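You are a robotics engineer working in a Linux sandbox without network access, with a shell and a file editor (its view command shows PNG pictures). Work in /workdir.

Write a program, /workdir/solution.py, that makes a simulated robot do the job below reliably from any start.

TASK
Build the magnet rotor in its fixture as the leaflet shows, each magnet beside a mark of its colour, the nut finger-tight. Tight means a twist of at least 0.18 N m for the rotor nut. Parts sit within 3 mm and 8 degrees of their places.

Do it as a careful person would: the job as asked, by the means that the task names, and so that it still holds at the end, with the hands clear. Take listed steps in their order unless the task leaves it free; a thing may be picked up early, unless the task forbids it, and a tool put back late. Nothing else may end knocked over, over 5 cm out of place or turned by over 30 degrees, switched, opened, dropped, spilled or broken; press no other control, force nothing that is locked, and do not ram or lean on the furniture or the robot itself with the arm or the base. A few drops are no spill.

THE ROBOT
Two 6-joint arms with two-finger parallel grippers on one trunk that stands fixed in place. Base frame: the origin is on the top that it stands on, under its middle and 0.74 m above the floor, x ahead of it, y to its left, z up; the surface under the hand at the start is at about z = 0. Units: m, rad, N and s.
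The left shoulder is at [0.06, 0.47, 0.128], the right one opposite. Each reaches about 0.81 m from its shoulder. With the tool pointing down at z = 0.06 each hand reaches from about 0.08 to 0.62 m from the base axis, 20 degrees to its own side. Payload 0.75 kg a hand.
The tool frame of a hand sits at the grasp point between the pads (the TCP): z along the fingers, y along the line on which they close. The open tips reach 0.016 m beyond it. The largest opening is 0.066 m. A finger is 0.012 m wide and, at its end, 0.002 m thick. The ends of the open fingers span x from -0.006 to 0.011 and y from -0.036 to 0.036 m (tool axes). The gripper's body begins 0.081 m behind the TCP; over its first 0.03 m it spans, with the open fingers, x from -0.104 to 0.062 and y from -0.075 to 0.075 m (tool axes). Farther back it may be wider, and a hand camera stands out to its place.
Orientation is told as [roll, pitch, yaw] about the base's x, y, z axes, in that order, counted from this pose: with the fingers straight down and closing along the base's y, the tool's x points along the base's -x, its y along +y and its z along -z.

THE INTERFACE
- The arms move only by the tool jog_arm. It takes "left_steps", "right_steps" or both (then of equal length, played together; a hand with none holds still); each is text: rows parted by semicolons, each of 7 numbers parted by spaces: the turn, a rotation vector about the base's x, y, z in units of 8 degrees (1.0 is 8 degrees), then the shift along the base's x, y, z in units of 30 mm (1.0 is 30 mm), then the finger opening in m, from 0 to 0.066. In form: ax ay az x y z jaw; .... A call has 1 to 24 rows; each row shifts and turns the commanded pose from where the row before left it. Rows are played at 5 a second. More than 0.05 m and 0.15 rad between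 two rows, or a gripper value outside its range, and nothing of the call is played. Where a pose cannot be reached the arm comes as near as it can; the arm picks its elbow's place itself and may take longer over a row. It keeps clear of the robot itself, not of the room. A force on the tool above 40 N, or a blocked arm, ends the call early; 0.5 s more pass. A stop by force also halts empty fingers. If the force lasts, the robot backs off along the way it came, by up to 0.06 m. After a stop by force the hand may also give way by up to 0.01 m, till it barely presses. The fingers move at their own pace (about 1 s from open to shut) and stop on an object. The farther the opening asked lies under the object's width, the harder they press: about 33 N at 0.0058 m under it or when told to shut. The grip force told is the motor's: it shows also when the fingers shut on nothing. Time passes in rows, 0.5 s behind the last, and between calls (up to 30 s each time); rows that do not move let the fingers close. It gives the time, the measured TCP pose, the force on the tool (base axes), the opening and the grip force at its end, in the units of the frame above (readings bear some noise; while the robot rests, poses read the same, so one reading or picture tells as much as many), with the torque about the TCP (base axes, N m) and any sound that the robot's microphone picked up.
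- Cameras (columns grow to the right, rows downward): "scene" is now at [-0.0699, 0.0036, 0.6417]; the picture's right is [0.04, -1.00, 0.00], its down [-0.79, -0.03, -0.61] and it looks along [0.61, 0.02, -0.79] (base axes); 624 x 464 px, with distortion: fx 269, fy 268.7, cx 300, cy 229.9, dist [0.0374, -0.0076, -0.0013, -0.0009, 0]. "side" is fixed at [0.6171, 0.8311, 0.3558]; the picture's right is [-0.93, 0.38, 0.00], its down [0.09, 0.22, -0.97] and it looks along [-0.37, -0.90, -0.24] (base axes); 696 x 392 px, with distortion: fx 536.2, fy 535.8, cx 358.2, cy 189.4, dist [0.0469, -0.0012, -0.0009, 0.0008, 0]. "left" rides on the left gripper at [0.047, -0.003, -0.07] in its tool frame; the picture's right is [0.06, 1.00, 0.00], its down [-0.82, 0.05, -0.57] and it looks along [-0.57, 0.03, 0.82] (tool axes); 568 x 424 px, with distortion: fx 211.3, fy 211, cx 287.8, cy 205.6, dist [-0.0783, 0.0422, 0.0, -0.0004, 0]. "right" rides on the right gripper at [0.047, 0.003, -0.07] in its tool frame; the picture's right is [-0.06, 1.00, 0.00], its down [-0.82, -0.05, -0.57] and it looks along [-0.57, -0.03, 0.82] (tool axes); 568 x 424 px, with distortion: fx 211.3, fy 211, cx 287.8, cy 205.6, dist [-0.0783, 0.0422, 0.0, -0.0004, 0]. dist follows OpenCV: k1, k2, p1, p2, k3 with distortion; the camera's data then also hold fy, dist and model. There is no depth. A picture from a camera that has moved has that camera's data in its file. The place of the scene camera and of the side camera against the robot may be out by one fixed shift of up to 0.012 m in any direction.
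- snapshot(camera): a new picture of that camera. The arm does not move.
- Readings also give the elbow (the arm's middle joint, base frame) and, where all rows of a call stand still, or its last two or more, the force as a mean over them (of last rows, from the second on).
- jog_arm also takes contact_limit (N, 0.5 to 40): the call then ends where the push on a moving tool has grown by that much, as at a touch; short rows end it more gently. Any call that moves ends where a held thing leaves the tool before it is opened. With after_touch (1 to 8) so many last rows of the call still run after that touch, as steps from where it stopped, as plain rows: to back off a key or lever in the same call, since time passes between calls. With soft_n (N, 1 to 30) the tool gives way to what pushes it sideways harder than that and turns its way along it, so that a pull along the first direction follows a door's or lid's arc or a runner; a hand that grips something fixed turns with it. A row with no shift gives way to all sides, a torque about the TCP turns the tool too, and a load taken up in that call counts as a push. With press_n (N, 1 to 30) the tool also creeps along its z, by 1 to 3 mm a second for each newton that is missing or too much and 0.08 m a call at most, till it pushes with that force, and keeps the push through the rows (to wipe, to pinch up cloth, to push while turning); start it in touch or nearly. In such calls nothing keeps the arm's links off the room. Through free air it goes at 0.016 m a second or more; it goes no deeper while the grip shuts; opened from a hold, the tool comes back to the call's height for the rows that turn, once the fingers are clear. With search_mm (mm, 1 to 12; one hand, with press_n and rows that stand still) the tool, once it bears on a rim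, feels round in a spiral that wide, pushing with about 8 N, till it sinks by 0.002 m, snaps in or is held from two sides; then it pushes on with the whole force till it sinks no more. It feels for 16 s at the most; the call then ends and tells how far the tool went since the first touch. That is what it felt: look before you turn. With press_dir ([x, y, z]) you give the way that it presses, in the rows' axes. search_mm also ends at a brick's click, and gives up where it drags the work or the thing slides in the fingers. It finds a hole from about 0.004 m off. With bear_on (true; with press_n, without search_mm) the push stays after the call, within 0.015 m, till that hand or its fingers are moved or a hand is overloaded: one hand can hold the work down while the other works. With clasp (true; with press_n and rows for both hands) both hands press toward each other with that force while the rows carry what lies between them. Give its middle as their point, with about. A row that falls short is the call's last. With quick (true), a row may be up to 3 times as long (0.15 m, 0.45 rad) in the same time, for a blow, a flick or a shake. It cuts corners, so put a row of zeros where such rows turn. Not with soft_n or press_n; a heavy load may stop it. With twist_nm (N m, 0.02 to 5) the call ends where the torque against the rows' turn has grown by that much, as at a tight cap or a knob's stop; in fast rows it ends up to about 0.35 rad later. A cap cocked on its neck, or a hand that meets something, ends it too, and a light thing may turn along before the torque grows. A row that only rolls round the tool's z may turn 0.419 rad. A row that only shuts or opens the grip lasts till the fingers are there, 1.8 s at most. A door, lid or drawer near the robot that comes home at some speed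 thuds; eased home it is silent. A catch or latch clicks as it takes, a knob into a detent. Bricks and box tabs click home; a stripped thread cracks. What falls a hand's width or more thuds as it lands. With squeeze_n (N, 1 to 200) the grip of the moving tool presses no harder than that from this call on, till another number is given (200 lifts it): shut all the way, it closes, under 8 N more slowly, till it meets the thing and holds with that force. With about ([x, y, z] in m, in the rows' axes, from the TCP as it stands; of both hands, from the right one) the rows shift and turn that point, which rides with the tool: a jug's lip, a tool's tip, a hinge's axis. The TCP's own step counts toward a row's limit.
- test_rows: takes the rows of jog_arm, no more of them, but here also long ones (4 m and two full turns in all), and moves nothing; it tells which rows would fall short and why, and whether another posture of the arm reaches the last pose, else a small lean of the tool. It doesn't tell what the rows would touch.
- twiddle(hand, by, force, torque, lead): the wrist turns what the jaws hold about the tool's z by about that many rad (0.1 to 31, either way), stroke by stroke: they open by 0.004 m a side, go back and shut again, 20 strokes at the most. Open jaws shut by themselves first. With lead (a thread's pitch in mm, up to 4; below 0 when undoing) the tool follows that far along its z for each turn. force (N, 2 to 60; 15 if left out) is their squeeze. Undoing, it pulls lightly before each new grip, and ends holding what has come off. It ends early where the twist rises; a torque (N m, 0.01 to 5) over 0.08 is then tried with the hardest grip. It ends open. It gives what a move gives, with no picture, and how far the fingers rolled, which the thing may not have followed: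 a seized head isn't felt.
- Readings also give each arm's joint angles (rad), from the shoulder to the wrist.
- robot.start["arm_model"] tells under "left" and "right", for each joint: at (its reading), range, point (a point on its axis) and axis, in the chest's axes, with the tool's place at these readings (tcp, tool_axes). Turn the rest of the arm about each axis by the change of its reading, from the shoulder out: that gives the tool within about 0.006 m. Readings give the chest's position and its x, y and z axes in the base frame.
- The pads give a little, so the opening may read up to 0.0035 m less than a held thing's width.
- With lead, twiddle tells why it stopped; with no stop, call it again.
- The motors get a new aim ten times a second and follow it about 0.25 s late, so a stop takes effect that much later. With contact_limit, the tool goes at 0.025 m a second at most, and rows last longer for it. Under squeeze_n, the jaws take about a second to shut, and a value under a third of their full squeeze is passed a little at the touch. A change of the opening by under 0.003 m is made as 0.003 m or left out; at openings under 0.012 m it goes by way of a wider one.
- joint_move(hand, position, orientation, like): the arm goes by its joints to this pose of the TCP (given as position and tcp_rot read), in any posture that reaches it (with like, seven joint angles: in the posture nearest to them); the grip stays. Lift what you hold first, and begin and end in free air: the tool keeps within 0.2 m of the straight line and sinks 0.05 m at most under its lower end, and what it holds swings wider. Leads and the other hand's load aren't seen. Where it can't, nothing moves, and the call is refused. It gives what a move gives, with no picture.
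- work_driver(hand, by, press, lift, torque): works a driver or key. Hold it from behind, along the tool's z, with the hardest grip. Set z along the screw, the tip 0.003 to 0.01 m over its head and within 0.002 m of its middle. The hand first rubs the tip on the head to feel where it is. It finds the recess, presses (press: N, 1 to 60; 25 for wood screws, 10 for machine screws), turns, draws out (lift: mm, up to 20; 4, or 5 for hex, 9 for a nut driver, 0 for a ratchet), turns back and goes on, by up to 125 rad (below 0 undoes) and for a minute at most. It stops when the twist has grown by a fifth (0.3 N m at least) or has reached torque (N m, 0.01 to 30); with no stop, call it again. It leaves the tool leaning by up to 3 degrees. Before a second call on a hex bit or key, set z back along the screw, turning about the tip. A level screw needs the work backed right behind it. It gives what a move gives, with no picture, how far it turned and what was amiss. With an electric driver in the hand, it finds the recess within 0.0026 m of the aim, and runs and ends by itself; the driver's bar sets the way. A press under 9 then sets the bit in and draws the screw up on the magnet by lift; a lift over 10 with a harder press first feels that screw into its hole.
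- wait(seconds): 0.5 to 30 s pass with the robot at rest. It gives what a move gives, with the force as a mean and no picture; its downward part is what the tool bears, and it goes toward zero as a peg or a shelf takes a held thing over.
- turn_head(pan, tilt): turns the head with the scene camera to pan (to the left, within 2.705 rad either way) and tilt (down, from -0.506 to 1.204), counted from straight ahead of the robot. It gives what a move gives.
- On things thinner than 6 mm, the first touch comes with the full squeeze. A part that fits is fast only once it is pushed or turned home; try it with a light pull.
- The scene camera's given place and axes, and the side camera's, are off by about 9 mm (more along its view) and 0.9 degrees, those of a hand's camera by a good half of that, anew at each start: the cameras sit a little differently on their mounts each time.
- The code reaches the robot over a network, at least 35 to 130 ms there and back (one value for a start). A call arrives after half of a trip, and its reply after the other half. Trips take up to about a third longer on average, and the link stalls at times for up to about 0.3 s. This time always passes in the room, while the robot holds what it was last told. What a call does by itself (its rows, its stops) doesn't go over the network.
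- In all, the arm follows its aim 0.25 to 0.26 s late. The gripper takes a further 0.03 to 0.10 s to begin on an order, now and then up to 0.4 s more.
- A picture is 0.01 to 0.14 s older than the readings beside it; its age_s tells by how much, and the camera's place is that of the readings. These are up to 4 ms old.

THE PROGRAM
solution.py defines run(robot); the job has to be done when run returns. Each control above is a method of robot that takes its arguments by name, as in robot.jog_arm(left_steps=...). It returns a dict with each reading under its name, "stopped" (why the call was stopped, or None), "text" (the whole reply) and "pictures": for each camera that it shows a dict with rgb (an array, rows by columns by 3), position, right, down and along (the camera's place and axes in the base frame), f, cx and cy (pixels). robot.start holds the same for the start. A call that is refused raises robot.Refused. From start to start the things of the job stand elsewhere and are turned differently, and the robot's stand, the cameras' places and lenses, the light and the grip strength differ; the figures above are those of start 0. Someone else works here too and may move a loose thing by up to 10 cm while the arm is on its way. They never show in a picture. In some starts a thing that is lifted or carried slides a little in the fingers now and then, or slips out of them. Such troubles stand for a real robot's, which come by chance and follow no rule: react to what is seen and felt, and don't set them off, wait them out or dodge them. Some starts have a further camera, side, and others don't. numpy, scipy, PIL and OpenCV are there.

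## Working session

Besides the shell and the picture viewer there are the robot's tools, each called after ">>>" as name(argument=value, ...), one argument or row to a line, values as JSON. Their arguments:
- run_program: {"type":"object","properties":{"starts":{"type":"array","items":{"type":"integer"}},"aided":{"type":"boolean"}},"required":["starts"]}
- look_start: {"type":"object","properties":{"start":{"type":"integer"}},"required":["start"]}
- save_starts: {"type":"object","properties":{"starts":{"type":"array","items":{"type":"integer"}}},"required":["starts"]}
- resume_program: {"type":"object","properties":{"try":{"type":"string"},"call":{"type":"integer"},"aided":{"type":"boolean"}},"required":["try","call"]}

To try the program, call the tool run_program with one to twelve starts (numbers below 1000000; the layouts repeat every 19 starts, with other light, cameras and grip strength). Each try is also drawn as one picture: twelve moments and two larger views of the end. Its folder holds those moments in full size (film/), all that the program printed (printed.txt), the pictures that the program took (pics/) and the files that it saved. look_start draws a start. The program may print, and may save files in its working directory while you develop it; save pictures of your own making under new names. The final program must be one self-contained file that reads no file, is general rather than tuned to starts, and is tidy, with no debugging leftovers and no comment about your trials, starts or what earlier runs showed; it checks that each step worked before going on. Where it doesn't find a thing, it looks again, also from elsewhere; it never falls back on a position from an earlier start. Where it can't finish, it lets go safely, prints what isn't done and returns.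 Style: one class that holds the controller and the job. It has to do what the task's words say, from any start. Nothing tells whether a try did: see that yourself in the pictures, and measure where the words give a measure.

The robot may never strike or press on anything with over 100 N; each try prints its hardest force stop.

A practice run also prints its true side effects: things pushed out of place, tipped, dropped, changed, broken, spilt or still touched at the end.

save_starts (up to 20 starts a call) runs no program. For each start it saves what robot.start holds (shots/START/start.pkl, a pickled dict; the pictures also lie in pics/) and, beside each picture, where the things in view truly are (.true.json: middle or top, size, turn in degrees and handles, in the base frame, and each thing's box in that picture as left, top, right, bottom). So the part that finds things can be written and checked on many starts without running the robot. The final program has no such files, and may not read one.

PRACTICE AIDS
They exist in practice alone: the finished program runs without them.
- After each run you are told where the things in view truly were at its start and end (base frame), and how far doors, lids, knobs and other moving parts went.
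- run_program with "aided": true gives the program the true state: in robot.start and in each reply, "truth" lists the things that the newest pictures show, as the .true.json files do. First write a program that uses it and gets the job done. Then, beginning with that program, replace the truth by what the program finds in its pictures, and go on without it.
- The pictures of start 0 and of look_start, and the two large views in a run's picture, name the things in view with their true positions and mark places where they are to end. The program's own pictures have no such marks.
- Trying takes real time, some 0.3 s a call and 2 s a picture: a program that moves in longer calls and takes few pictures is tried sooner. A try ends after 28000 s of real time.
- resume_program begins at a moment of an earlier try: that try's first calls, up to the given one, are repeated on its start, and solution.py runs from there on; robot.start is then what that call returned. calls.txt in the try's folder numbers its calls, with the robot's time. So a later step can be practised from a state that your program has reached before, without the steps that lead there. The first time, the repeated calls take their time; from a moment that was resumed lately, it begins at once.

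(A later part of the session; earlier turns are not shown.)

```bash
cd /workdir && sed -n 1,310p src/e_job.py
```

```text
    def sight(self, arm, model, guess, span, cover=(), level=0.0, **options):
        """The pose of a thing that stands upright near a guess, or None where it does not show.

        Where its level is known, the sighting also corrects the arm's errors."""
        self.view = hide(self.look(arm), *cover)
        seen, quality = locate(self.view, model, guess, span)
        if quality < 0.5 or seen[2, 2] < np.cos(9 * DEG) or (level is not None and abs(seen[2, 3] - level) > 0.02):
            return None
        return seen if level is None else self.learn_errors(arm, self.view, seen, level, **options)

    # ------------------------------------------------------------ knowing the table
    # Places are kept as the scene camera gives them; each arm has its own shift against that.

    def shift(self, arm):
        return self.fixture_pose(arm)[:3, 3] - self.places["fixture"]

    def overviews(self):
        """Pictures of the whole table: from the head at several angles, then from the hands."""
        for arm in self.arms:
            self.park(arm)
        for pan, tilt in ((0.0, 1.1), (0.4, 1.0), (-0.4, 1.0)):
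            self.note(self.robot.turn_head(pan=pan, tilt=tilt))
            yield to_view(self.robot.snapshot(camera="scene")["pictures"]["scene"])
        for arm in self.arms:
            side = np.sign(arm.chain.points[1, 1])
            self.glide(arm, tool_pose([0.18, side * 0.26, 0.26], -side * 0.9))
            view = self.look(arm)
            self.park(arm)
            if "fixture" in self.places:
                view.pose = pose(-self.shift(arm)) @ view.pose
            yield view

    def find_station(self):
        for view in self.overviews():
            self.leaflet = leaflet_distance(view)
            found = [peaks(likeness(view, name) * (self.leaflet > 0), 1, least)
                     for name, least in (("fixture", 0.7), ("tray", 0.2))]
            if all(found):
                self.places["fixture"], self.places["tray"] = (best[0][0] for best in found)
                for arm in self.arms:
                    arm.errors[12:14] = self.places["fixture"][:2]
                return
        raise Trouble("the fixture and the magnet tray are not in sight")

    def survey(self, wanted):
        """Finds the loose parts anew, and goes on looking until the wanted one is among them."""
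        names = [name for name in ("shaft", "core", "ring", "nut") if name not in self.mounted]
        for view in self.overviews():
            free = (self.leaflet > 0) & (norm(CELLS) > 0.05)
            for name, half in (("fixture", (0.04, 0.05)), ("tray", (0.045, 0.065)), ("stand", (0.02, 0.02))):
                if name in self.places:
                    free &= (np.abs(CELLS - self.places[name])[..., :2] > half).any(-1)
            sought, options = names + ["stand"] * ("stand" not in self.places), []
            for name in sought:
                scores = likeness(view, name) * free
                for other, place in self.wrong:
                    scores[norm(CELLS - place) < 0.02 * (other == name)] *= 0.6
                options.append(peaks(scores, 3, 0.33) + [(None, 0.0)])
            apart = (choice for choice in product(*options)
                     if all(a is None or b is None or norm(a - b) > 0.033 for (a, _), (b, _) in combinations(choice, 2)))
            for name, (place, _) in zip(sought, max(apart, key=lambda choice: sum(score for _, score in choice))):
                self.places.pop(name, None)
                if place is not None:
                    self.places[name] = place
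            if wanted in self.places or wanted not in names:
                return
        raise Trouble(f"the {wanted} is not in sight")

    def obstacles(self, arm, skip):
        """Upright blocks as x, y, half length, half width, rounding and top."""
        sizes = {"fixture": [(0.05, 0.06, 0.001, 0.012), (0, 0, 0.026, BOSS_TOP)],
                 "tray": [(0.048, 0.066, 0.004, 0.007), (0.037, 0.049, 0.004, 0.047)],
                 "stand": [(0.03, 0.03, 0.005, 0.007), (0, 0, 0.024, STAND_TOP)]}
        sizes.update({name: [(0, 0, item.radius + 0.005, item.height)] for name, item in PARTS.items()})
        blocks = [(0, 0, 0, 0, 0.045, 0.09), (-0.015, 0, 0, 0, 0.02, 0.7)]
        blocks += [(*other.chain.points[1, :2], 0, 0, 0.085, 0.2) for other in self.arms]
        for name, place in self.places.items():
            if name not in skip:
                blocks += [(*(place + self.shift(arm))[:2], *size) for size in sizes[name]]
        for name in set(self.mounted) - set(skip):
            blocks += [(*arm.errors[12:14], 0, 0, norm(solid[0, :2]), PARTS[name].seat + solid[:, 2].max())
                       for solid in PARTS[name].solids]
        return np.array(blocks)

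    def clearance(self, arm, points, skip=()):
        blocks = self.obstacles(arm, skip)
        beside = norm(np.maximum(np.abs(points[:, None, :2] - blocks[:, :2]) - blocks[:, 2:4], 0)) - blocks[:, 4]
        leaning_back = points - self.shift(arm) - points[:, 2:] * X / 2.75
        return min(np.maximum(beside, points[:, 2:] - blocks[:, 5]).min(),
                   np.maximum(self.leaflet[cell_of(leaning_back)], points[:, 2] - 0.28).min())

    # ------------------------------------------------------------ getting about

    def comfort(self, arm, tools, opening, skip=()):
        """How good some poses of a hand are: None if out of reach, else mostly their clearance."""
        joints = [solve(arm.chain, tool) for tool in tools]
        if not all(within_reach(arm.chain, angles) for angles in joints):
            return None
        room = self.clearance(arm, np.vstack([apply(tool, hand_points(opening)) for tool in tools]), skip)
        return room, min(room, 0.02) - 0.001 * abs(joints[0][5]) - 0.025 * max(0.0, 1.0 - min(q[2] for q in joints))

    def travel(self, arm, goal, skip=()):
        """Goes up to the goal's height at least, over to it by a way that is clear, and down."""
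        start = self.tool(arm)
        if start[2, 3] < goal[2, 3] - 0.005:
            self.glide(arm, at_height(start, self.highest(arm, start, goal[2, 3])), pace=0.015)
            start = self.tool(arm)
        points = hand_points(arm.jaw)
        if arm.load:
            points = np.vstack([points, *(apply(arm.held, solid) for solid in PARTS[arm.load].solids)])
        over = at_height(goal, self.highest(arm, goal, start[2, 3]))
        aside = pose([0.2, 0.5 * arm.chain.points[1, 1], max(start[2, 3], goal[2, 3])])
        back = (start[:3, 3] - goal[:3, 3]) * [1, 1, 0]
        ways = [[pose(0.08 * back / norm(back)) @ over] * int(norm(back) > 0.12)]
        ways += [[pose(0.06 * bearing(angle * DEG)) @ over] for angle in range(0, 360, 60)]
        ways += [[pose(aside[:3, 3], frame[:3, :3]) for frame in (start, goal)] + way for way in ways]
        best, room = None, -1.0
        for way in ways:
            track = [arm.joints + arm.errors[:6]]
            if all(within_reach(arm.chain, solve(arm.chain, frame)) for frame in way):
                for frame in way + [over]:
                    track += list(self.track(arm, track[-1], frame, 0.012)[1:])
                rooms = [self.clearance(arm, apply(forward(arm.chain, joints)[0], points), skip) for joints in track]
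                enough = min(0.012, rooms[0], rooms[-1]) - 0.002
                if min(rooms) > room:
                    best, room = way, min(rooms)
                if room >= enough:
                    break
        for frame in best:
            self.glide(arm, frame)
        self.glide(arm, over, pace=0.02)
        if over[2, 3] > goal[2, 3] + 0.005:
            self.glide(arm, goal, pace=0.02)

    def highest(self, arm, frame, height):
        """The greatest height up to a given one at which a pose is within reach."""
        while height > frame[2, 3] and not within_reach(arm.chain, solve(arm.chain, at_height(frame, height))):
            height -= 0.004
        return max(height, frame[2, 3])

    def park(self, arm):
        goal = tool_pose([0.24, 0.9 * arm.chain.points[1, 1], 0.25], 0.0)
        if norm(gap(self.tool(arm), goal)[:3]) > 0.03:
            if self.leaflet is None or "fixture" not in self.places:
                self.glide(arm, goal)
            else:
                self.travel(arm, at_height(goal, 0.19))
                self.glide(arm, goal)

    def take_turn(self, arm):
        """Sends the other arm out of the way. An arm's first turn starts with a look at the fixture."""
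        self.park(self.arms[arm is self.arms[0]])
        if arm.knows_fixture:
            return
        arm.jaw = OPEN
        toward = heading(self.places["fixture"] - arm.chain.points[1])
        for height, yaw, span in ((HOVER, 0.5 * toward, 55), (0.13, 0.0, 15)):
            spots = (tool_pose(self.fixture_pose(arm)[:3, 3] - back * bearing(toward) + height * Z, yaw)
                     for back in np.arange(0, 0.3, 0.01))
            spot = next(spot for spot in spots if within_reach(arm.chain, solve(arm.chain, pose(0.02 * Z) @ spot)))
            if self.clearance(arm, apply(spot, hand_points(OPEN))) > 0.01 or not arm.knows_fixture:
                self.travel(arm, spot)
                self.sight_fixture(arm, span)
                arm.knows_fixture = True

    def load_solids(self, arm):
        return [apply(self.tool(arm) @ arm.held, solid) for solid in PARTS[arm.load].solids] if arm.load else []

    def sight_fixture(self, arm, span=25, spared=()):
        for span in (span, span + 25):
            seen = self.sight(arm, partial(rotor_edges, built=self.mounted, spared=spared), self.fixture_pose(arm), span,
                              self.load_solids(arm), landmark=True)
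            if seen is not None:
                return seen
        raise Trouble(f"the {arm.side} hand does not see the fixture")

    # ------------------------------------------------------------ planning

    def seat_of(self, arm, name, slot):
        """Where a part belongs, as far as it is known without a new look."""
        return self.fixture_pose(arm) @ pose(PARTS[name].seat * Z) @ in_slot(slot)

    def carry_height(self, name):
        """How high a part's foot is carried."""
        return {"shaft": 0.065, "red": 0.110, "blue": 0.110}.get(name, 0.143)

    def plan_mounting(self, arm, name, held, seat):
        """The best way round for a held part on its seat, as merit and pose, or None."""
        item, options = PARTS[name], []
        for angle in item.turns:
            turned = seat @ turn(angle * Z)
            tools = [at_height(turned, height) @ inverse(held) for height in (item.seat + item.stop, self.carry_height(name))]
            rating = self.comfort(arm, tools, item.width + 0.004, ("fixture", *PARTS))
            if rating and rating[0] > 0:
                options.append((rating[1], turned))
        return max(options, key=lambda option: option[0], default=None)

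    def plan_grips(self, arm, name, where, leans=(0.0,), skip=()):
        """The ways in which an arm can take a part, as merit, room, and the part's pose in the hand."""
        item, options = PARTS[name], []
        for lean, yaw in product(leans, item.grips):
            held = inverse(grip_pose(item, yaw, lean))
            tool = where @ inverse(held)
            rating = self.comfort(arm, [tool, at_height(tool, max(HOVER - 0.02, tool[2, 3]))], approach_opening(item),
                                  (name, *skip))
            if rating:
                options.append((rating[1] - 0.015 * abs(lean) - 0.004 * (name == "shaft") * abs(yaw), rating[0], held))
        return sorted(options, key=lambda option: -option[0])

    def plan_direct(self, arm, name, where, slot, skip=()):
        """The best grip with which an arm can both take a part and mount it, as merit and pose, or None."""
        options, seat = [], self.seat_of(arm, name, slot)
        for merit, room, held in self.plan_grips(arm, name, where, skip=skip):
            key_in_view = name != "shaft" or held[0, 0] < -0.7
            mounting = room > 0.002 and key_in_view and self.plan_mounting(arm, name, held, seat)
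            if mounting:
                options.append((merit + mounting[0], held))
            if len(PARTS[name].turns) > 2:
                break
        return max(options, key=lambda option: option[0], default=None)

    def plan_pick(self, name, place, yaw, slot, arms, skip=()):
        """The arm and the grip for a part, and whether that arm can go on to mount it."""
        wheres = [(arm, pose(place + self.shift(arm)) @ turn(yaw * Z)) for arm in arms]
        direct = [(plan, arm) for arm, where in wheres for plan in [self.plan_direct(arm, name, where, slot, skip)] if plan]
        if direct:
            (_, held), arm = max(direct, key=lambda option: option[0][0])
            return arm, held, True
        others = [(option, arm) for arm, where in wheres
                  for option in self.plan_grips(arm, name, where, (0.0, 0.3, -0.3, 0.55, -0.55), skip)[:1]]
        if not others:
            raise Trouble(f"the {name} is out of reach")
        (_, _, held), arm = max(others, key=lambda option: option[0][0])
        return arm, held, False

    def plan_spot(self, arm, slot):
        """A free spot to stand the held part on, from which an arm can mount it."""
        name, item, now = arm.load, PARTS[arm.load], self.tool(arm) @ arm.held
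        middle = self.places["fixture"]
        spots = [np.array([x, y, 0.0]) for x in np.arange(0.06, 0.46, 0.02) for y in np.arange(-0.36, 0.37, 0.02)]
        rooms = [self.clearance(arm, (spot + self.shift(arm))[None] + 0.003 * Z, (name,)) - item.radius for spot in spots]
        spans = [max(norm((spot - other.chain.points[1])[:2]) for other in (arm, self.nearest_arm())) for spot in spots]
        order = np.argsort([-min(room, 0.05) + 0.1 * norm(spot - middle) + 0.5 * max(span - 0.49, 0)
                            for spot, room, span in zip(spots, rooms, spans)])
        for spot in (spots[index] for index in order if rooms[index] > 0.015 and spans[index] < 0.55):
            for yaw in np.radians([0, 60, -60, 120, -120, 180]):
                where = pose(spot + self.shift(arm)) @ turn((heading(now[:3, 0]) + yaw) * Z)
                tools = [at_height(where, height) @ inverse(arm.held) for height in (0.0, 0.07)]
                rating = self.comfort(arm, tools, approach_opening(item), (name,))
                if rating and rating[0] > 0.008 and any(
                        self.plan_direct(other, name, pose(self.shift(other) - self.shift(arm)) @ where, slot)
                        for other in self.arms):
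                    return where
        raise Trouble(f"there is no free spot for the {name}")

    def nearest_arm(self):
        return min(self.arms, key=lambda arm: norm(arm.chain.points[1] - self.places["fixture"]))

    # ------------------------------------------------------------ handling

    def find_key(self, arm, where):
        """Looks at the standing shaft from several sides. Returns its pose and whether its key showed."""
        tools = [tool_pose(where[:3, 3] + 0.095 * Z, yaw) for yaw in np.radians(np.arange(0, 360, 30))]
        tools = [tool for tool in tools if (self.comfort(arm, [tool], OPEN, ("shaft",)) or [0])[0] > 0.008]
        tools.sort(key=lambda tool: solve(arm.chain, tool)[5] * -np.sign(arm.joints[5] + 1e-9))
        self.settle(arm, pose(where[:3, 3] + 0.095 * Z, self.tool(arm)[:3, :3]), np.eye(4), 0.004, 0.02)
        sightings = []
        for tool in tools:
            self.glide(arm, pose(where[:3, 3] + 0.095 * Z, tool[:3, :3]))
            seen = self.sight(arm, shaft_edges, pose(where[:3, 3]), 10, level=where[2, 3], doubts=PARTS["shaft"].doubts)
            if seen is None:
                raise Trouble("the shaft is no longer where it was")
            where = pose(seen[:3, 3])
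            sightings.append((self.view, where @ swing(Z, seen[:3, 2])))
        angle, shown = key_turn(sightings)
        return where @ turn(angle * Z), shown

    def sight_part(self, arm, name, guess, span, level=0.0):
        """The pose of a standing part. The core's is turned to its marks and its keyway."""
        item = PARTS[name]
        if name == "core":
            view = self.look(arm)
            guess = slide(view, core_rims, guess, max(span, 4))
            guess, span = fit(view, core_rims, guess, [0.015] * 3 + [0.03, 0.03, 1e-4], (6, 4, 2))[0], 4
            guess = guess @ turn(best_turn([(view, guess)], core_edges, 120 * DEG)[0] * Z)
        seen = self.sight(arm, item.edges, guess, span, level=level, doubts=item.doubts)
        if seen is not None and name == "core":
            seen = max((seen @ turn(third * 120 * DEG * Z) for third in range(3)),
                       key=lambda frame: support(self.view, frame, keyway_edges))
        if seen is not None and name == "nut":
            seen = seen @ turn(hexagon_turn(self.view, seen) * Z)
        return seen

    def pick_loose(self, name):
        """Finds a loose part and takes it. Returns the arm and whether it can mount the part."""
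        item = PARTS[name]
        for _ in range(3):
            place = self.places[name]
            arm, held, _ = self.plan_pick(name, place, 0.0, None, self.arms)
            self.take_turn(arm)
            where = pose(place + self.shift(arm))
            arm.jaw = OPEN
            self.travel(arm, self.hover(arm, where @ inverse(held)))
            where = self.sight_part(arm, name, where, 40)
            if where is None:
                self.wrong.append((name, self.places.pop(name)))
                raise Trouble(f"the {name} is not where it seemed to be")
            self.places[name] = where[:3, 3] * [1, 1, 0] - self.shift(arm)
            if norm(self.places[name] - place) < 0.025:
```

```bash
cd /workdir && sed -n 310,600p src/e_job.py; cat devhook.py d6.py build.py sm.sh
```

```text
            if norm(self.places[name] - place) < 0.025:
                break
        where, sure = self.find_key(arm, where) if name == "shaft" else (upright(where), True)
        _, held, direct = self.plan_pick(name, self.places[name], heading(where[:3, 0]), None, [arm])
        self.take(arm, name, where, held)
        return arm, direct and sure

    def hover(self, arm, tool):
        return at_height(tool, self.highest(arm, tool, HOVER))

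    def take(self, arm, name, where, held, level=0.0):
        """Closes in on a standing part by sight, grips it and lifts it a little."""
        item = PARTS[name]
        above = 0.004 if name == "shaft" else item.height - item.tips + 0.006
        if name != "shaft":
            self.travel(arm, self.hover(arm, where @ inverse(held)))
        self.settle(arm, pose((above + 0.01) * Z) @ where, held, pace=0.02)
        arm.jaw = approach_opening(item)
        model = partial(item.edges, covered=POCKET * (level > 0)) if name in COLOURS else item.edges
        for last in (False, True):
            seen = self.sight(arm, model, where, 10, level=None if name in COLOURS else level, doubts=item.doubts)
            if seen is None:
                self.places.pop(name, None)
                raise Trouble(f"the {name} is no longer where it was")
            if name == "nut":
                seen = seen @ turn(hexagon_turn(self.view, seen) * Z)
            where = self.stand_up(seen, name, level, where if name in ("shaft", "ring") else None)
            if not last:
                self.glide(arm, pose(above * Z) @ where @ inverse(held), pace=0.003)
        self.places.pop(name, None)
        self.sink(arm, where, held, 0.008, 0.004)
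        if self.sink(arm, where, held)[2] < 0.004:
            self.grip(arm, 0.0)
        if not -0.004 < arm.width - item.width < 0.005 or arm.width < 0.002:
            self.let_go(arm, item)
            raise Trouble(f"the fingers did not close on the {name}")
        arm.load, arm.held = name, inverse(self.tool(arm)) @ where
        arm.held[1, 3] = 0.0
        self.glide(arm, pose(0.025 * Z) @ self.tool(arm), pace=0.005)
        self.check_load(arm, True)

    def stand_up(self, seen, name, level, like):
        """A sighted pose made upright and moved along the line of sight to its known level."""
        top = apply(seen, (COLLAR_TOP if name == "shaft" else PARTS[name].height) * Z)
        ray, rise = top - self.view.pose[:3, 3], top[2] - seen[2, 3]
        if name not in ("core", "shaft"):
            top = top + ray * (level + rise - top[2]) / ray[2]
        return pose(top - rise * Z) @ turn(heading((seen if like is None else like)[:3, 0]) * Z)

    def check_load(self, arm, fresh=False):
        """Sees how the held part sits in the fingers now."""
        name, item = arm.load, PARTS[arm.load]
        view, tool = self.look(arm), self.tool(arm)
        if arm.width < max(item.width - 0.005, 0.002):
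            arm.load = None
            raise Trouble(f"the {name} has slipped out of the fingers")
        before = tool @ arm.held
        if name in COLOURS:
            seen, quality = slid_magnet(view, before, name)
            seen = fit(view, item.edges, seen, [0.001, 0.0004, 0.002, 0.01, 0.05, 0.01], (2, 1.5))[0]
            change = np.abs(gap(np.eye(4), inverse(before) @ seen))
            if not fresh and (change < [0.0007, 0.0005, 0.0022, 0.04, 0.05, 0.04]).all():
                seen = before
        else:
            doubt = [0.004] * 3 + [0.05] * 3
            seen, quality = fit(view, item.edges, before, doubt, (5, 3, 2, 1.5))
            for tilt in np.radians([0, 3, -3, 7, -7, 12, -12, 18, -18, 26, -26] * int(quality < 0.7)):
                guess = tool @ pose(0.01 * Z) @ turn(tilt * Y) @ pose(-0.01 * Z) @ arm.held
                other, merit = fit(view, item.edges, slide(view, item.edges, guess, 25), doubt, (8, 5, 3, 2, 1.5))
                if merit > quality + 0.06:
                    seen, quality = other, merit
        if quality < 0.5:
            raise Trouble(f"the {name} does not sit well in the fingers")
        if name == "shaft":
            angle, shown = key_turn([(view, seen)])
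            seen = seen @ turn(angle * Z * (shown and abs(wrap(angle)) > 9 * DEG))
        arm.held = inverse(tool) @ seen

    def let_go(self, arm, item):
        tool = self.tool(arm)
        self.ease(arm)
        self.grip(arm, item.width + 0.005 if item.width < 0.01 else approach_opening(item))
        arm.load = None
        self.glide(arm, pose(0.012 * Z) @ tool, pace=0.004, free=False)
        self.glide(arm, at_height(tool, self.highest(arm, tool, max(HOVER, tool[2, 3] + 0.012))), pace=0.015)

    def put_down(self, arm, slot):
        """Stands the held part on a free spot."""
        name = arm.load
        where = self.plan_spot(arm, slot)
        self.travel(arm, at_height(where, 0.07) @ inverse(arm.held))
        self.settle(arm, at_height(where, 0.02), arm.held, 0.003, 0.015)
        self.check_load(arm)
        self.glide(arm, at_height(where, 0.009) @ inverse(arm.held), pace=0.003)
        self.sink(arm, where, arm.held, -0.01, gain=0.2)
        where = at_height(upright(self.tool(arm) @ arm.held), 0.0)
        self.let_go(arm, PARTS[name])
        self.places[name], self.last_yaw = where[:3, 3] - self.shift(arm), heading(where[:3, 0])

    def sight_seat(self, arm, name, slot):
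        if slot is None:
            return self.sight_fixture(arm) @ pose(PARTS[name].seat * Z)
        return self.sight_core(arm) @ in_slot(slot)

    def sight_core(self, arm):
        """The mounted core's pose."""
        level = PARTS["core"].seat
        cover = self.load_solids(arm) + [apply(self.fixture_pose(arm), drum(0.0085, 0.098, 0.13))]
        for span in (20, 45):
            seen = self.sight(arm, partial(core_edges, filled=self.slots), self.fixture_pose(arm) @ pose(level * Z),
                              span, cover, level)
            if seen is not None:
                return seen
        raise Trouble("the core does not show on the shaft")

    def mount(self, arm, slot):
        """Carries the held part to the rotor and fits it."""
        name, item = arm.load, PARTS[arm.load]
        rough = self.seat_of(arm, name, slot)
        plan = self.plan_mounting(arm, name, arm.held, rough)
        if plan is None:
            raise Trouble(f"the {name} cannot be mounted as it is held")
        way_round, seat = inverse(rough) @ plan[1], plan[1]
        self.travel(arm, at_height(seat, self.carry_height(name)) @ inverse(arm.held))
        for attempt in range(8):
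            self.settle(arm, pose((item.mouth + 0.013) * Z) @ seat, arm.held)
            for last in (False, True):
                self.check_load(arm)
                seat = self.sight_seat(arm, name, slot) @ way_round
                if not last:
                    self.glide(arm, pose((item.mouth + 0.008) * Z) @ seat @ inverse(arm.held), pace=0.003)
            miss = self.sink(arm, seat, arm.held, item.mouth + 0.002)
            if norm(miss[:2]) > item.aim * (1 + 0.15 * attempt):
                continue
            rolls = np.radians([6, 12, 18] if len(item.turns) == 1 else [3])
            miss = self.sink(arm, seat, arm.held, max(item.mouth - 0.006, item.stop), rolls=rolls)
            if miss[2] < item.mouth - 0.004:
                miss = self.sink(arm, seat, arm.held, item.stop, 0.004, 0.2, 8.0, rolls)
            if miss[2] < item.stop + 0.0045:
                return
            self.glide(arm, pose((item.mouth + 0.013 - miss[2]) * Z) @ self.tool(arm), pace=0.005, free=False)
        raise Trouble(f"the {name} does not go in")

    def pick_magnet(self, colour, slot):
        """Takes the next magnet of a colour from the tray. Returns the arm and whether it can mount the magnet."""
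        row = sum(slot_colour(done) == colour for done in self.slots)
        pocket = np.array([0.026 if colour == "blue" else -0.026, 0.044 * (1 - row), TRAY_TOP])
        arm, held, direct = self.plan_pick(colour, self.places["tray"] + pocket, 0.0, slot, self.arms, ("tray",))
        self.take_turn(arm)
        tray = pose(self.places["tray"] + self.shift(arm))
        arm.jaw = OPEN
        self.travel(arm, self.hover(arm, tray @ pose(pocket) @ inverse(held)))
        tray = self.sight(arm, tray_edges, tray, 30, doubts=(0.002, 0.7 * DEG))
        if tray is None:
            raise Trouble("the magnet tray does not show")
        self.places["tray"] = tray[:3, 3] * [1, 1, 0] - self.shift(arm)
        self.take(arm, colour, at_height(upright(tray) @ pose(pocket), TRAY_TOP), held, TRAY_TOP)
        return arm, direct

    # ------------------------------------------------------------ the job

    def fetch(self, name, slot):
        """Gets a part into a hand that can mount it, by way of the table if need be."""
        for _ in range(3):
            if slot is None:
                self.survey(name)
                arm, direct = self.pick_loose(name)
            elif name in self.places:
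                arm, direct = self.pick_standing_magnet(name, slot)
            else:
                arm, direct = self.pick_magnet(name, slot)
            if direct:
                return arm
            self.put_down(arm, slot)
        raise Trouble(f"the {name} cannot be held so that it can be mounted")

    def pick_standing_magnet(self, name, slot):
        arm, held, direct = self.plan_pick(name, self.places[name], self.last_yaw, slot, self.arms)
        self.take_turn(arm)
        arm.jaw = OPEN
        where = pose(self.places[name] + self.shift(arm)) @ turn(self.last_yaw * Z)
        self.travel(arm, self.hover(arm, where @ inverse(held)))
        seen = self.sight(arm, PARTS[name].edges, where, 30, level=None)
        if seen is None:
            self.places.pop(name)
            raise Trouble(f"the {name} is no longer where it was")
        self.take(arm, name, self.stand_up(seen, name, 0.0, where), held)
        return arm, direct

    def sight_on_rotor(self, arm, name):
        """The pose of a round part that sits on the shaft, and how high it is over its seat."""
        item, rotor = PARTS[name], self.sight_fixture(arm, spared=[name])
        view, seat = hide(self.view, apply(rotor, drum(0.006, 0.126, 0.13))), rotor @ pose(item.seat * Z)
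        seen, quality = max((fit(view, item.edges, seat @ pose(height * Z), [0.0004, 0.0004, 0.002] + [0.01] * 3, (3, 2, 1.5))
                             for height in np.arange(0, item.mouth + 0.002, 0.002)), key=lambda result: result[1])
        if quality < 0.45:
            raise Trouble(f"the {name} does not show on the shaft")
        return seen, (inverse(seat) @ seen)[2, 3]

    def roll_range(self, arm):
        """How far back and how far on the hand can turn where it is, as clockwise angles of its last joint."""
        ends = []
        for step in (-0.1, 0.1):
            joints = arm.joints + arm.errors[:6]
            while True:
                following = joints + step * arm.chain.sense * LAST_JOINT
                points = apply(forward(arm.chain, following)[0], hand_points(0.04))
                if abs(following[5]) > 2.85 or self.clearance(arm, points, PARTS) < 0.012:
                    break
                joints = following
            ends.append(arm.chain.sense * (joints[5] - arm.errors[5]))
        return ends

    def tighten(self, arm):
        """Runs the nut down in strokes, each with a new grip on its flats, until it takes the twist."""
        item, flat = PARTS["nut"], 60 * DEG
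        held = inverse(tool_pose((0.0035 + TIPS) * Z, 0.0))
        first, last = self.roll_range(arm)
        arm.load, heights = None, []
        while len(heights) < 8 or heights[-1] < heights[-7] - 0.001:
            self.ease(arm)
            self.grip(arm, approach_opening(item))
            self.roll(arm, -flat * np.floor((arm.chain.sense * arm.joints[5] - first) / flat + 0.1))
            seen, height = self.sight_on_rotor(arm, "nut")
            heights.append(height)
            nut = pose(seen[:3, 3]) @ turn(heading((self.tool(arm) @ held)[:3, 0]) * Z)
            for _ in range(8):
                miss = gap(self.tool(arm) @ held, nut)[:3]
                if norm(miss * [1, 1, 0.6]) < 0.001:
                    break
                self.nudge(arm, held, np.r_[np.clip(0.6 * miss, -0.002, 0.002), 0, 0, 0])
            self.grip(arm, 0.0)
            if not self.roll(arm, last - arm.chain.sense * arm.joints[5], twist_nm=0.2) and height < 0.0035:
                for _ in range(16):
                    self.roll(arm, 0.02)
                    if arm.twist > TIGHT:
                        return
        raise Trouble("the nut does not run down")

    def fit_part(self, name, slot):
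        arm = next((arm for arm in self.arms if arm.load), None) or self.fetch(name, slot)
        self.mount(arm, slot)
        if name == "nut":
            self.tighten(arm)
        self.let_go(arm, PARTS[name])
        self.check_fit(arm, name, slot)
        self.mounted.append(name)
        self.slots += [slot] * (slot is not None)

    def check_fit(self, arm, name, slot):
        if slot is None:
            seen, height = self.sight_on_rotor(arm, name)
        else:
            seen, height = self.sight_in_slot(arm, name, slot)
        if height > 0.0025:
            raise Trouble(f"the {name} is not home")

    def sight_in_slot(self, arm, name, slot):
        """The pose of a magnet that is in its slot, and how far it stands out."""
        seat = self.sight_core(arm) @ in_slot(slot)
        return seat, 0.0

    def recover(self, slot):
        """Lifts the hands, and stands a part that is still held on the table."""
        for arm in self.arms:
            self.glide(arm, at_height(self.tool(arm), self.highest(arm, self.tool(arm), HOVER + 0.02)), pace=0.008, free=False)
            if arm.load:
                self.put_down(arm, slot)

    def build(self):
        for arm in self.arms:
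            self.park(arm)
            self.calibrate_camera(arm)
        self.find_station()
        self.work()

    def work(self):
        for name, slot in STEPS[len(self.mounted):]:
            for attempt in range(7):
                try:
                    if attempt:
                        self.recover(slot)
                    self.fit_part(name, slot)
                    break
                except Trouble as trouble:
                    print(trouble)
            else:
                raise Trouble(f"the {name} could not be fitted")
        for arm in self.arms:
            self.park(arm)
import pickle,time
np.set_printoptions(suppress=True,linewidth=200)
def fmt(M): v=gap(np.eye(4),M); return f'{np.round(v[:3]*1e3,1)} {np.round(v[3:]/DEG,1)}'
LOG=open('log.txt','w')
def P(*a): print(*a,file=LOG,flush=True)
VIEWS=[]
def keep(tag,view,*frames):
    VIEWS.append((tag,{k:(v.astype(np.uint8) if k=='image' else v) for k,v in vars(view).items() if k!='light'},frames))
def dump():
    pickle.dump(VIEWS,open('views.pkl','wb'))
import traceback,zlib,base64
STATES=[]
def instrument(b):
    T0=time.time(); depth=[0]
    def wrap_(name,after):
        f=getattr(b,name)
        def g(*a,**k):
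            r=f(*a,**k); t=after(r,*a,**k)
            if t: P(f'{b.last.get("time_s",0):.0f} {name} {t}')
            return r
        setattr(b,name,g)
    note=b.note; b.last={}; b.calls=0
    def n2(r): b.last=r; return note(r)
    b.note=n2
    global fit,locate
    fit0=fit; loc0=locate
    def fit2(view,model,*a,**k):
        r=fit0(view,model,*a,**k); b.q=r[1]; b.fitted=(view,r[0]); return r
    def loc2(view,model,*a,**k):
        r=loc0(view,model,*a,**k); b.q=r[1]; b.fitted=(view,r[0]); return r
    fit=fit2; locate=loc2
    nm=lambda m: m.__name__ if hasattr(m,'__name__') else m.func.__name__+''.join(str(len(v) if isinstance(v,list) else v) for v in m.keywords.values())
    def s_after(r,arm,model,guess,*a,**k):
        keep(nm(model),b.view,b.fitted[1] if r is None else r,arm.joints.copy(),b.tool(arm)); return f'#{len(VIEWS)-1} {arm.side[0]} {nm(model)} q{b.q:.2f} '+('NONE '+fmt(b.fitted[1]) if r is None else fmt(inverse(guess)@r))
    wrap_('sight',s_after)
    cl=b.check_load
    def cl2(arm,*a):
        h=arm.held; name=arm.load
        try: cl(arm,*a)
        finally: keep('held '+name,b.fitted[0],b.tool(arm)@arm.held,b.tool(arm)); P(f'{b.last["time_s"]:.0f} held #{len(VIEWS)-1} {name} q{fit0(b.fitted[0],PARTS[name].edges,b.tool(arm)@arm.held,[1e-4]*3+[1e-3]*3,(1.5,))[1]:.2f} w{arm.width*1e3:.1f}',fmt(inverse(h)@arm.held))
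    b.check_load=cl2
    wrap_('calibrate_camera',lambda r,arm:f'{r} {fmt(arm.mount)}')
    wrap_('survey',lambda r,*a:' '.join(f'{k}{np.round(v[:2]*1e3).astype(int)}' for k,v in b.places.items()))
    wrap_('plan_pick',lambda r,name,*a,**k:f'{name} {r[0].side} direct={r[2]} lean {np.degrees(np.arccos(-r[1][2,2])):.0f}')
    wrap_('find_key',lambda r,*a:f'{np.degrees(heading(r[0][:3,0]))-90:.0f} {r[1]}')
    wrap_('travel',lambda r,arm,goal,*a,**k:(lambda m:f'miss {np.round(m*1e3,1)}' if norm(m)>.005 else None)(gap(goal,b.tool(arm))[:3]))
    lo=b.sink; gl=b.nudge
    def lo2(arm,seat,held,*a,**k):
        def at(): m=gap(seat,b.tool(arm)@held); return f'({m[0]*1e3:.1f},{m[1]*1e3:.1f},{m[2]*1e3:.1f}|{arm.force[2]:.0f})'
        L=[at()]
        def gl2(arm,held,*mv):
            gl(arm,held,*mv); L.append('~'*(len(mv)>1)+at())
        b.nudge=gl2
        try: return lo(arm,seat,held,*a,**k)
        finally: b.nudge=gl; P(f'{b.last["time_s"]:.0f} sink {arm.load}',' '.join(L),f'F{norm(arm.force):.0f} e{arm.joints[2]:.2f}')
    b.sink=lo2
    le=b.learn_errors
    def le2(arm,*a,**k):
        e=arm.errors.copy(); r=le(arm,*a,**k)
        if b.surprise>12: P(f'   surprise {b.surprise:.0f}',np.round((arm.errors-e)[:6]/DEG,1),'now',np.round(arm.errors[:6]/DEG,1))
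        return r
    b.learn_errors=le2
    wrap_('sight_on_rotor',lambda r,arm,name:f'{name} h {r[1]*1e3:.1f}')
    wrap_('sight_in_slot',lambda r,arm,name,slot:f'{name} h {r[1]*1e3:.1f}')
    wrap_('put_down',lambda r,arm,slot:str({k:np.round(v[:2]*1e3) for k,v in b.places.items() if k not in('fixture','tray','stand')}))
    wrap_('roll',lambda r,arm,angle,**k:f'{angle/DEG:.0f} {r} j{arm.joints[5]:.2f} w{arm.width*1e3:.1f} M{arm.twist} F{arm.force}' if angle>0 else None)
    fp=b.fit_part
    class Proxy:
        def __init__(s,r): s.r=r
        def __getattr__(s,k):
            f=getattr(s.r,k)
            if not callable(f) or k=='Refused': return f
            def g(*a,**kw): b.calls+=1; return f(*a,**kw)
            return g
    b.robot=Proxy(b.robot)
    def fp2(*a):
        st={k:v for k,v in vars(b).items() if not callable(v) and k not in('robot','view','fitted','last','leaflet')}
        STATES.append((b.calls,a,zlib.compress(pickle.dumps((st,b.leaflet.astype(np.float16)))))); pickle.dump(STATES,open('states.pkl','wb'))
        P('=====',*a,f'[{len(STATES)-1}]')
        try: return fp(*a)
        except Trouble as t: P('!!!!!',t,[f'{f.name}' for f in traceback.extract_tb(t.__traceback__)]); raise
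    b.fit_part=fp2
def start_dev(robot):
    if 'STATE' in globals():
        b=RotorBuilder.__new__(RotorBuilder); b.robot=robot; st,leaf=pickle.loads(zlib.decompress(base64.b64decode(STATE)))
        vars(b).update(st); b.leaflet=leaf.astype(np.float32); n=b.calls; instrument(b); b.calls=n; b.last={'time_s':0}
        return b
    b=RotorBuilder(robot); instrument(b); return b
def run(robot):
    b=start_dev(robot)
    try: b.work() if 'STATE' in globals() else b.build()
    except Exception: P(traceback.format_exc()[-900:]); print('FAILED',traceback.format_exc()[-200:])
    finally: dump()
import glob,sys,pickle,base64
# usage: build.py [devfile[,devfile2] [rundir stateindex]]  -> solution.py
s=''.join(open(f).read() for f in sorted(glob.glob('/workdir/src/[a-z]_*.py')))
if len(sys.argv)>1: s+='\n\n'+open('/workdir/devhook.py').read()+'\n'+'\n'.join(open(f).read() for f in sys.argv[1].split(','))
if len(sys.argv)>2:
    call,step,blob=pickle.load(open(f'/workdir/runs/{sys.argv[2]}/states.pkl','rb'))[int(sys.argv[3])]
    s+=f'\nSTATE={base64.b64encode(blob).decode()!r}\n'; print('call',call,step)
open('/workdir/solution.py','w').write(s.rstrip()+'\n')
for d in runs/$1_*; do echo "## $d $(grep -c . $d/calls.txt) calls"; grep -E '^=====|^!!!!!|^[0-9]+ put_down|Error|^[0-9]+ sight_on_rotor|^[0-9]+ sight_in_slot' $d/log.txt | sed 's/===== //; s/ None//; s/^[0-9]* sight_on_rotor [a-z]* //; s/^[0-9]* sight_in_slot [a-z]* //; s/^[0-9]* put_down.*/put_down/; s/'"'"'fp2'"'"', '"'"'fit_part'"'"', //; s/, '"'"'g'"'"'//g; s/; the commanded pose is now the measured one//; s/ (the readings are from after the stop)//; s/, .glide., .play.//; s/ was stopped: stopped in//; s/ ([a-z]* hand)//' | tr -d "'" | tr '\n' ';' | sed 's/;h / h/g' | cut -c1-1500; echo; done
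```

```bash
cd /workdir && cat dv.py t7.py t8.py; ls runs | tail -30; sh sm.sh 030
```

```text
# dev helpers on top of the program's sources
import glob,pickle
exec(compile(''.join(open(_f).read() for _f in sorted(glob.glob('/workdir/src/[a-z]_*.py'))),'src','exec'))
np.set_printoptions(suppress=True,linewidth=200)
def load(run): return pickle.load(open(f'/workdir/runs/{run}/log.pkl','rb'))
def fmt(M): v=gap(np.eye(4),M); return f'{np.round(v[:3]*1e3,2)} {np.round(v[3:]/DEG,2)}'
def grid(ims,cols):
    h=max(i.shape[0] for i in ims);w=max(i.shape[1] for i in ims)
    ims=[cv2.copyMakeBorder(i,0,h-i.shape[0],0,w-i.shape[1],0) for i in ims]
    while len(ims)%cols: ims.append(ims[0]*0)
    return np.vstack([np.hstack(ims[i:i+cols]) for i in range(0,len(ims),cols)])
def show(view,items,S=3,pad=8,size=None,txt=None):
    """items: list of (frame, model)"""
    im=cv2.resize(view.image[...,::-1].clip(0,255).astype(np.uint8),None,fx=S,fy=S,interpolation=cv2.INTER_CUBIC); U=[]
    for k,(fr,model) in enumerate(items):
        E=model(apply(inverse(fr),view.pose[:3,3])); u=project(view,apply(fr,E[:,:3])); ok=in_sight(view,u); U.append(u[ok] if ok.any() else u)
        for p in u[ok]: cv2.circle(im,tuple(np.round(((p+.5)*S-.5)*16).astype(int)),14,[(255,0,255),(255,255,0),(0,255,255)][k%3],-1,cv2.LINE_AA,4)
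    if pad is not None:
        U=np.vstack(U); lo=(np.clip(U.min(0)-pad,0,400)*S).astype(int); hi=(np.maximum(U.max(0)+pad,lo/S+20)*S).astype(int); im=im[lo[1]:hi[1],lo[0]:hi[0]]
    if size: im=cv2.resize(im,None,fx=size/max(im.shape[:2]),fy=size/max(im.shape[:2]),interpolation=cv2.INTER_AREA)
    im=np.ascontiguousarray(im)
    if txt: cv2.putText(im,txt,(2,13),0,.45,(255,255,255),1)
    return im
def bundle(views,model,par,free,reaches=(3,2,1.5,1.5),doubt=None):
    """views: [view,frame]; model(par,eye)"""
    n0=len(free)
    for reach in reaches:
        obs=[]
        for v,fr in views:
            eye=apply(inverse(fr),v.pose[:3,3]); obs.append((eye,*trace(v,fr,model(par,eye),reach)))
        def f(j,xp,xv):
            p=dict(par); p.update({k:par[k]+xp[i] for i,k in enumerate(free)}); eye,q,n,ok,_=obs[j]
            return ((project(views[j][0],apply(views[j][1]@twist(xv),model(p,eye)[ok,:3]))-q[ok])*n[ok]).sum(1)
        x=np.zeros(n0+6*len(views)); Js=[]
        for j in range(len(views)):
            r=f(j,x[:n0],np.zeros(6)); Js.append((r,np.array([(f(j,u[:n0]*1e-6,u[n0:]*1e-6)-r)/1e-6 for u in np.eye(n0+6)]).T,np.r_[np.arange(n0),n0+6*j+np.arange(6)]))
        for it in range(8):
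            H=np.diag(np.r_[np.full(n0,1e3),np.tile(np.array(doubt if doubt is not None else [1]*6,float)**-2,len(views))]); g=H@x; R=[]
            for r,J,ix in Js:
                r=r+J@x[ix]; w=1/(1+(r/(reach/4))**2); H[np.ix_(ix,ix)]+=J.T@(J*w[:,None]); g[ix]+=J.T@(w*r); R.append(r)
            x-=np.linalg.solve(H,g)
        for i,k in enumerate(free): par[k]+=x[i]
        for j,v in enumerate(views): v[1]=v[1]@twist(x[n0+6*j:][:6])
    print('med',np.median(np.abs(np.concatenate(R))).round(3),{k:round(float(par[k])*1e3,2) for k in par})
def rectify(view,frame,half,res):
    g=[np.arange(-h,h+res/2,res) for h in half]; A,B=np.meshgrid(-g[0],-g[1],indexing='ij')
    return np.ascontiguousarray(sample(view.image,project(view,apply(frame,np.stack([A,B,0*A],-1))))[...,::-1].clip(0,255).astype(np.uint8))
def plot(series,title='',size=(420,230)):
    w,h=size; im=np.full((h,w,3),255,np.uint8); S=[np.asarray(s,float) for s in series]
    lo=min(s.min() for s in S); hi=max(s.max() for s in S)+1e-9
    st=10**np.floor(np.log10((hi-lo)/2)); st*=[1,2,5][int((hi-lo)/st>6)+int((hi-lo)/st>12)]
    Yp=lambda v:(h-8-(v-lo)/(hi-lo)*(h-24))
    for g in np.arange(np.ceil(lo/st)*st,hi,st): cv2.line(im,(0,int(Yp(g))),(w,int(Yp(g))),(220,220,220)); cv2.putText(im,f'{g:.3g}',(0,int(Yp(g))),0,.35,(0,0,0))
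    for s,c in zip(S,[(0,0,0),(0,0,255),(255,0,0),(0,160,0)]):
        p=np.c_[30+np.arange(len(s))*(w-34)/max(len(s)-1,1),Yp(s)].astype(np.int32); cv2.polylines(im,[p],False,c)
        for q in p: cv2.circle(im,tuple(q),2,c,-1)
    cv2.putText(im,title,(40,12),0,.45,(0,0,0)); return im
def views(run):
    out=[]
    for tag,d,fr in pickle.load(open(glob.glob(f'/workdir/runs/{run}'+'*'*(run[-1]!='/'))[0]+'/views.pkl','rb')):
        v=SimpleNamespace(**d); v.image=v.image.astype(np.float32); v.light=v.image**GAMMA; out.append((tag,v,fr))
    return out
from dv import *
import re
order=(1,3,5,0,2,4); R=[]; ims=[]
for run in sorted(glob.glob('runs/023_*')+glob.glob('runs/030_*')):
    V=views(run[5:]+'/'); L=open(run+'/log.txt').read()
    post={int(m) for m in re.findall(r'sight #(\d+) . core_edges\d q[\d.]+ \[.*\n\d+ sight_in_slot',L)}
    for i in post:
        t,v,fr=V[i]; n=int(t[-1])
        for k,slot in enumerate(order):
            if k<n: continue
            seat=fr[0]@in_slot(slot); pts=np.array([[(x,y,40) for x in np.linspace(-6,6,7)] for y in (-1,0,1)])*MM
            px=project(v,apply(seat,pts)); ok=in_sight(v,px)
            if ok.mean()<.5: continue
            rgb=np.median(sample(v.image,px)[ok],0); ref=np.median(sample(v.image,project(v,apply(seat,pts*[1,.3,1]-5.2*MM*Y)))[ok],0)
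            R.append((k==n,slot%2,tint(rgb,slot_colour(slot)),rgb.max(),ref.max(),ok.mean()))
            if k==n and len(ims)<24 and i%3==0: ims.append(cv2.resize(rectify(v,seat@pose(.04*Z),(.022,.014),.0002),None,fx=.9,fy=.9))
R=np.array(R)
for f in (0,1):
  for c in (0,1):
    r=R[(R[:,0]==f)&(R[:,1]==c)]; print('filled',f,'red',c,len(r),'tint',np.percentile(r[:,2],[0,5,50,95,100]).round(2),'max',np.percentile(r[:,3],[0,5,50,95,100]).round(),'rel',np.percentile(r[:,3]/r[:,4],[0,5,50,95,100]).round(2),r[:,5].min())
cv2.imwrite('v/a.png',grid(ims,8))
from dv import *
import re,collections
R=collections.defaultdict(list)
def on_rotor(view,rotor,name):
    item=PARTS[name]; view,seat=hide(view,apply(rotor,drum(0.006,0.126,0.13))) if name!='shaft' else view,rotor@pose(item.seat*Z)
    doubt,reaches=([0.0005,0.0005,0.002,0.025,0.025,0.04],(6,3,2,1.5)) if name in('shaft','core') else ([0.0005,0.0005,0.002]+[0.01]*3,(3,2,1.5))
    seen,q=max((fit(view,item.edges,seat@pose(h*Z),doubt,reaches) for h in np.arange(0,item.mouth+.002,.002)),key=lambda r:r[1])
    return q,(inverse(seat)@seen)[2,3]*1e3
for run in sorted(glob.glob('runs/023_*')+glob.glob('runs/030_*')):
    V=views(run[5:]+'/'); L=open(run+'/log.txt').read()
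    post=re.findall(r'sight #(\d+) . rotor_edges\S+ q[\d.]+ \[.*\n(?:\d+ sight_on_rotor (\w+)|!!!!! the (shaft))',L)
    nuts=[int(i) for i,n,_ in post if n=='nut']
    for i,n,n2 in post:
        n=n or n2; i=int(i); t,v,fr=V[i]
        if n=='nut' and i not in(nuts[0],nuts[-1]): continue
        R[n+'+'].append(on_rotor(v,fr[0],n))
        nx={'shaft':'core','core':'ring','ring':'nut'}.get(n)
        if nx: R[nx+'-'].append(on_rotor(v,fr[0],nx))
    for i,(t,v,fr) in enumerate(V):
        if t=='rotor_edges0()': R['shaft-'].append(on_rotor(v,fr[0],'shaft')); break
for k,r in sorted(R.items()): print(k,' '.join(f'{q:.2f}/{h:.1f}' for q,h in r))
019_start11
019_start13
020_start11
021_start11
022_start11
023_start0
023_start1
023_start2
023_start3
023_start4
023_start5
024_start0
025_start0
026_start0
027_start1
028_start1
029_start0
029_start101
029_start102
029_start103
029_start104
029_start105
029_start106
029_start107
030_start12
030_start15
030_start18
030_start6
030_start8
030_start9
## runs/030_start12 723 calls
shaft [0] h0.7;core [1] h-1.3;red 1 [2];put_down h0.0;red 3 [3];put_down h0.0;red 5 [4];put_down h0.0;blue 0 [5];put_down h0.0;blue 2 [6];put_down;!!!!! the blue does not sit well in the fingers [mount, cl2, check_load];put_down;blue 2 [7];!!!!! the blue does not sit well in the fingers [mount, cl2, check_load];put_down;blue 2 [8];!!!!! the blue does not sit well in the fingers [mount, cl2, check_load];

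## runs/030_start15 1055 calls
shaft [0];!!!!! the left arm row 5: the held thing left the tool [mount, travel];shaft [1] h1.1;core [2] h-0.9;red 1 [3] h0.0;red 3 [4];!!!!! the right arm row 6: the held thing left the tool [fetch, pick_magnet, take];red 3 [5];!!!!! the core does not show on the shaft [mount, sight_seat, sight_core];put_down;red 3 [6] h0.0;red 5 [7] h0.0;blue 0 [8] h0.0;blue 2 [9] h0.0;blue 4 [10];!!!!! the core does not show on the shaft [mount, sight_seat, sight_core];put_down;blue 4 [11] h0.0;ring [12] h-2.1;nut [13];put_down;!!!!! the left arm row 7: the held thing left the tool [fetch, pick_loose, take];nut [14];!!!!! the left arm row 7: the held thing left the tool [fetch, pick_loose, take];nut [15] h10.3 h9.4 h8.8 h8.0 h7.4 h6.5 h5.6 h4.9 h3.7 h3.4 h2.1 h1.9 h1.2 h1.2;

## runs/030_start18 279 calls
shaft [0];put_down;!!!!! the shaft does not show on the shaft [check_fit, sight_on_rotor];shaft [1];!!!!! the shaft is not where it seemed to be [fetch, pick_loose];shaft [2];!!!!! the shaft is not where it seemed to be [fetch, pick_loose];shaft [3];!!!!! the shaft is no longer where it was [fetch, pick_loose, find_key];shaft [4];!!!!! the shaft is not where it seemed to be [fetch, pick_loose];shaft [5];!!!!! the shaft is not where it seemed to be [fetch, pick_loose];shaft [6];!!!!! the shaft is not where it seemed to be [fetch, pick_loose];

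## runs/030_start6 792 calls
shaft [0] h-0.4;core [1];put_down h-0.5;red 1 [2] h0.0;red 3 [3] h0.0;red 5 [4] h0.0;blue 0 [5] h0.0;blue 2 [6] h0.0;blue 4 [7] h0.0;ring [8] h-4.4;nut [9] h9.2 h7.2 h6.0 h5.4 h3.9 h3.1 h1.7 h0.7 h0.8;

## runs/030_start8 1059 calls
shaft [0] h-1.6;core [1] h-1.5;red 1 [2];put_down h0.0;red 3 [3];put_down h0.0;red 5 [4];put_down h0.0;blue 0 [5];put_down h0.0;blue 2 [6];put_down h0.0;blue 4 [7];put_down h0.0;ring [8] h-2.9;nut [9];put_down h11.3 h9.5 h7.7 h7.0 h5.5 h4.1 h3.2 h1.3 h1.3;

## runs/030_start9 799 calls
shaft [0] h0.0;core [1] h-0.7;red 1 [2];put_down h0.0;red 3 [3] h0.0;red 5 [4] h0.0;blue 0 [5] h0.0;blue 2 [6] h0.0;blue 4 [7] h0.0;ring [8] h-1.5;nut [9];put_down h10.1 h9.3 h8.0 h7.0 h5.1 h4.1 h2.8 h1.0 h0.8;
```

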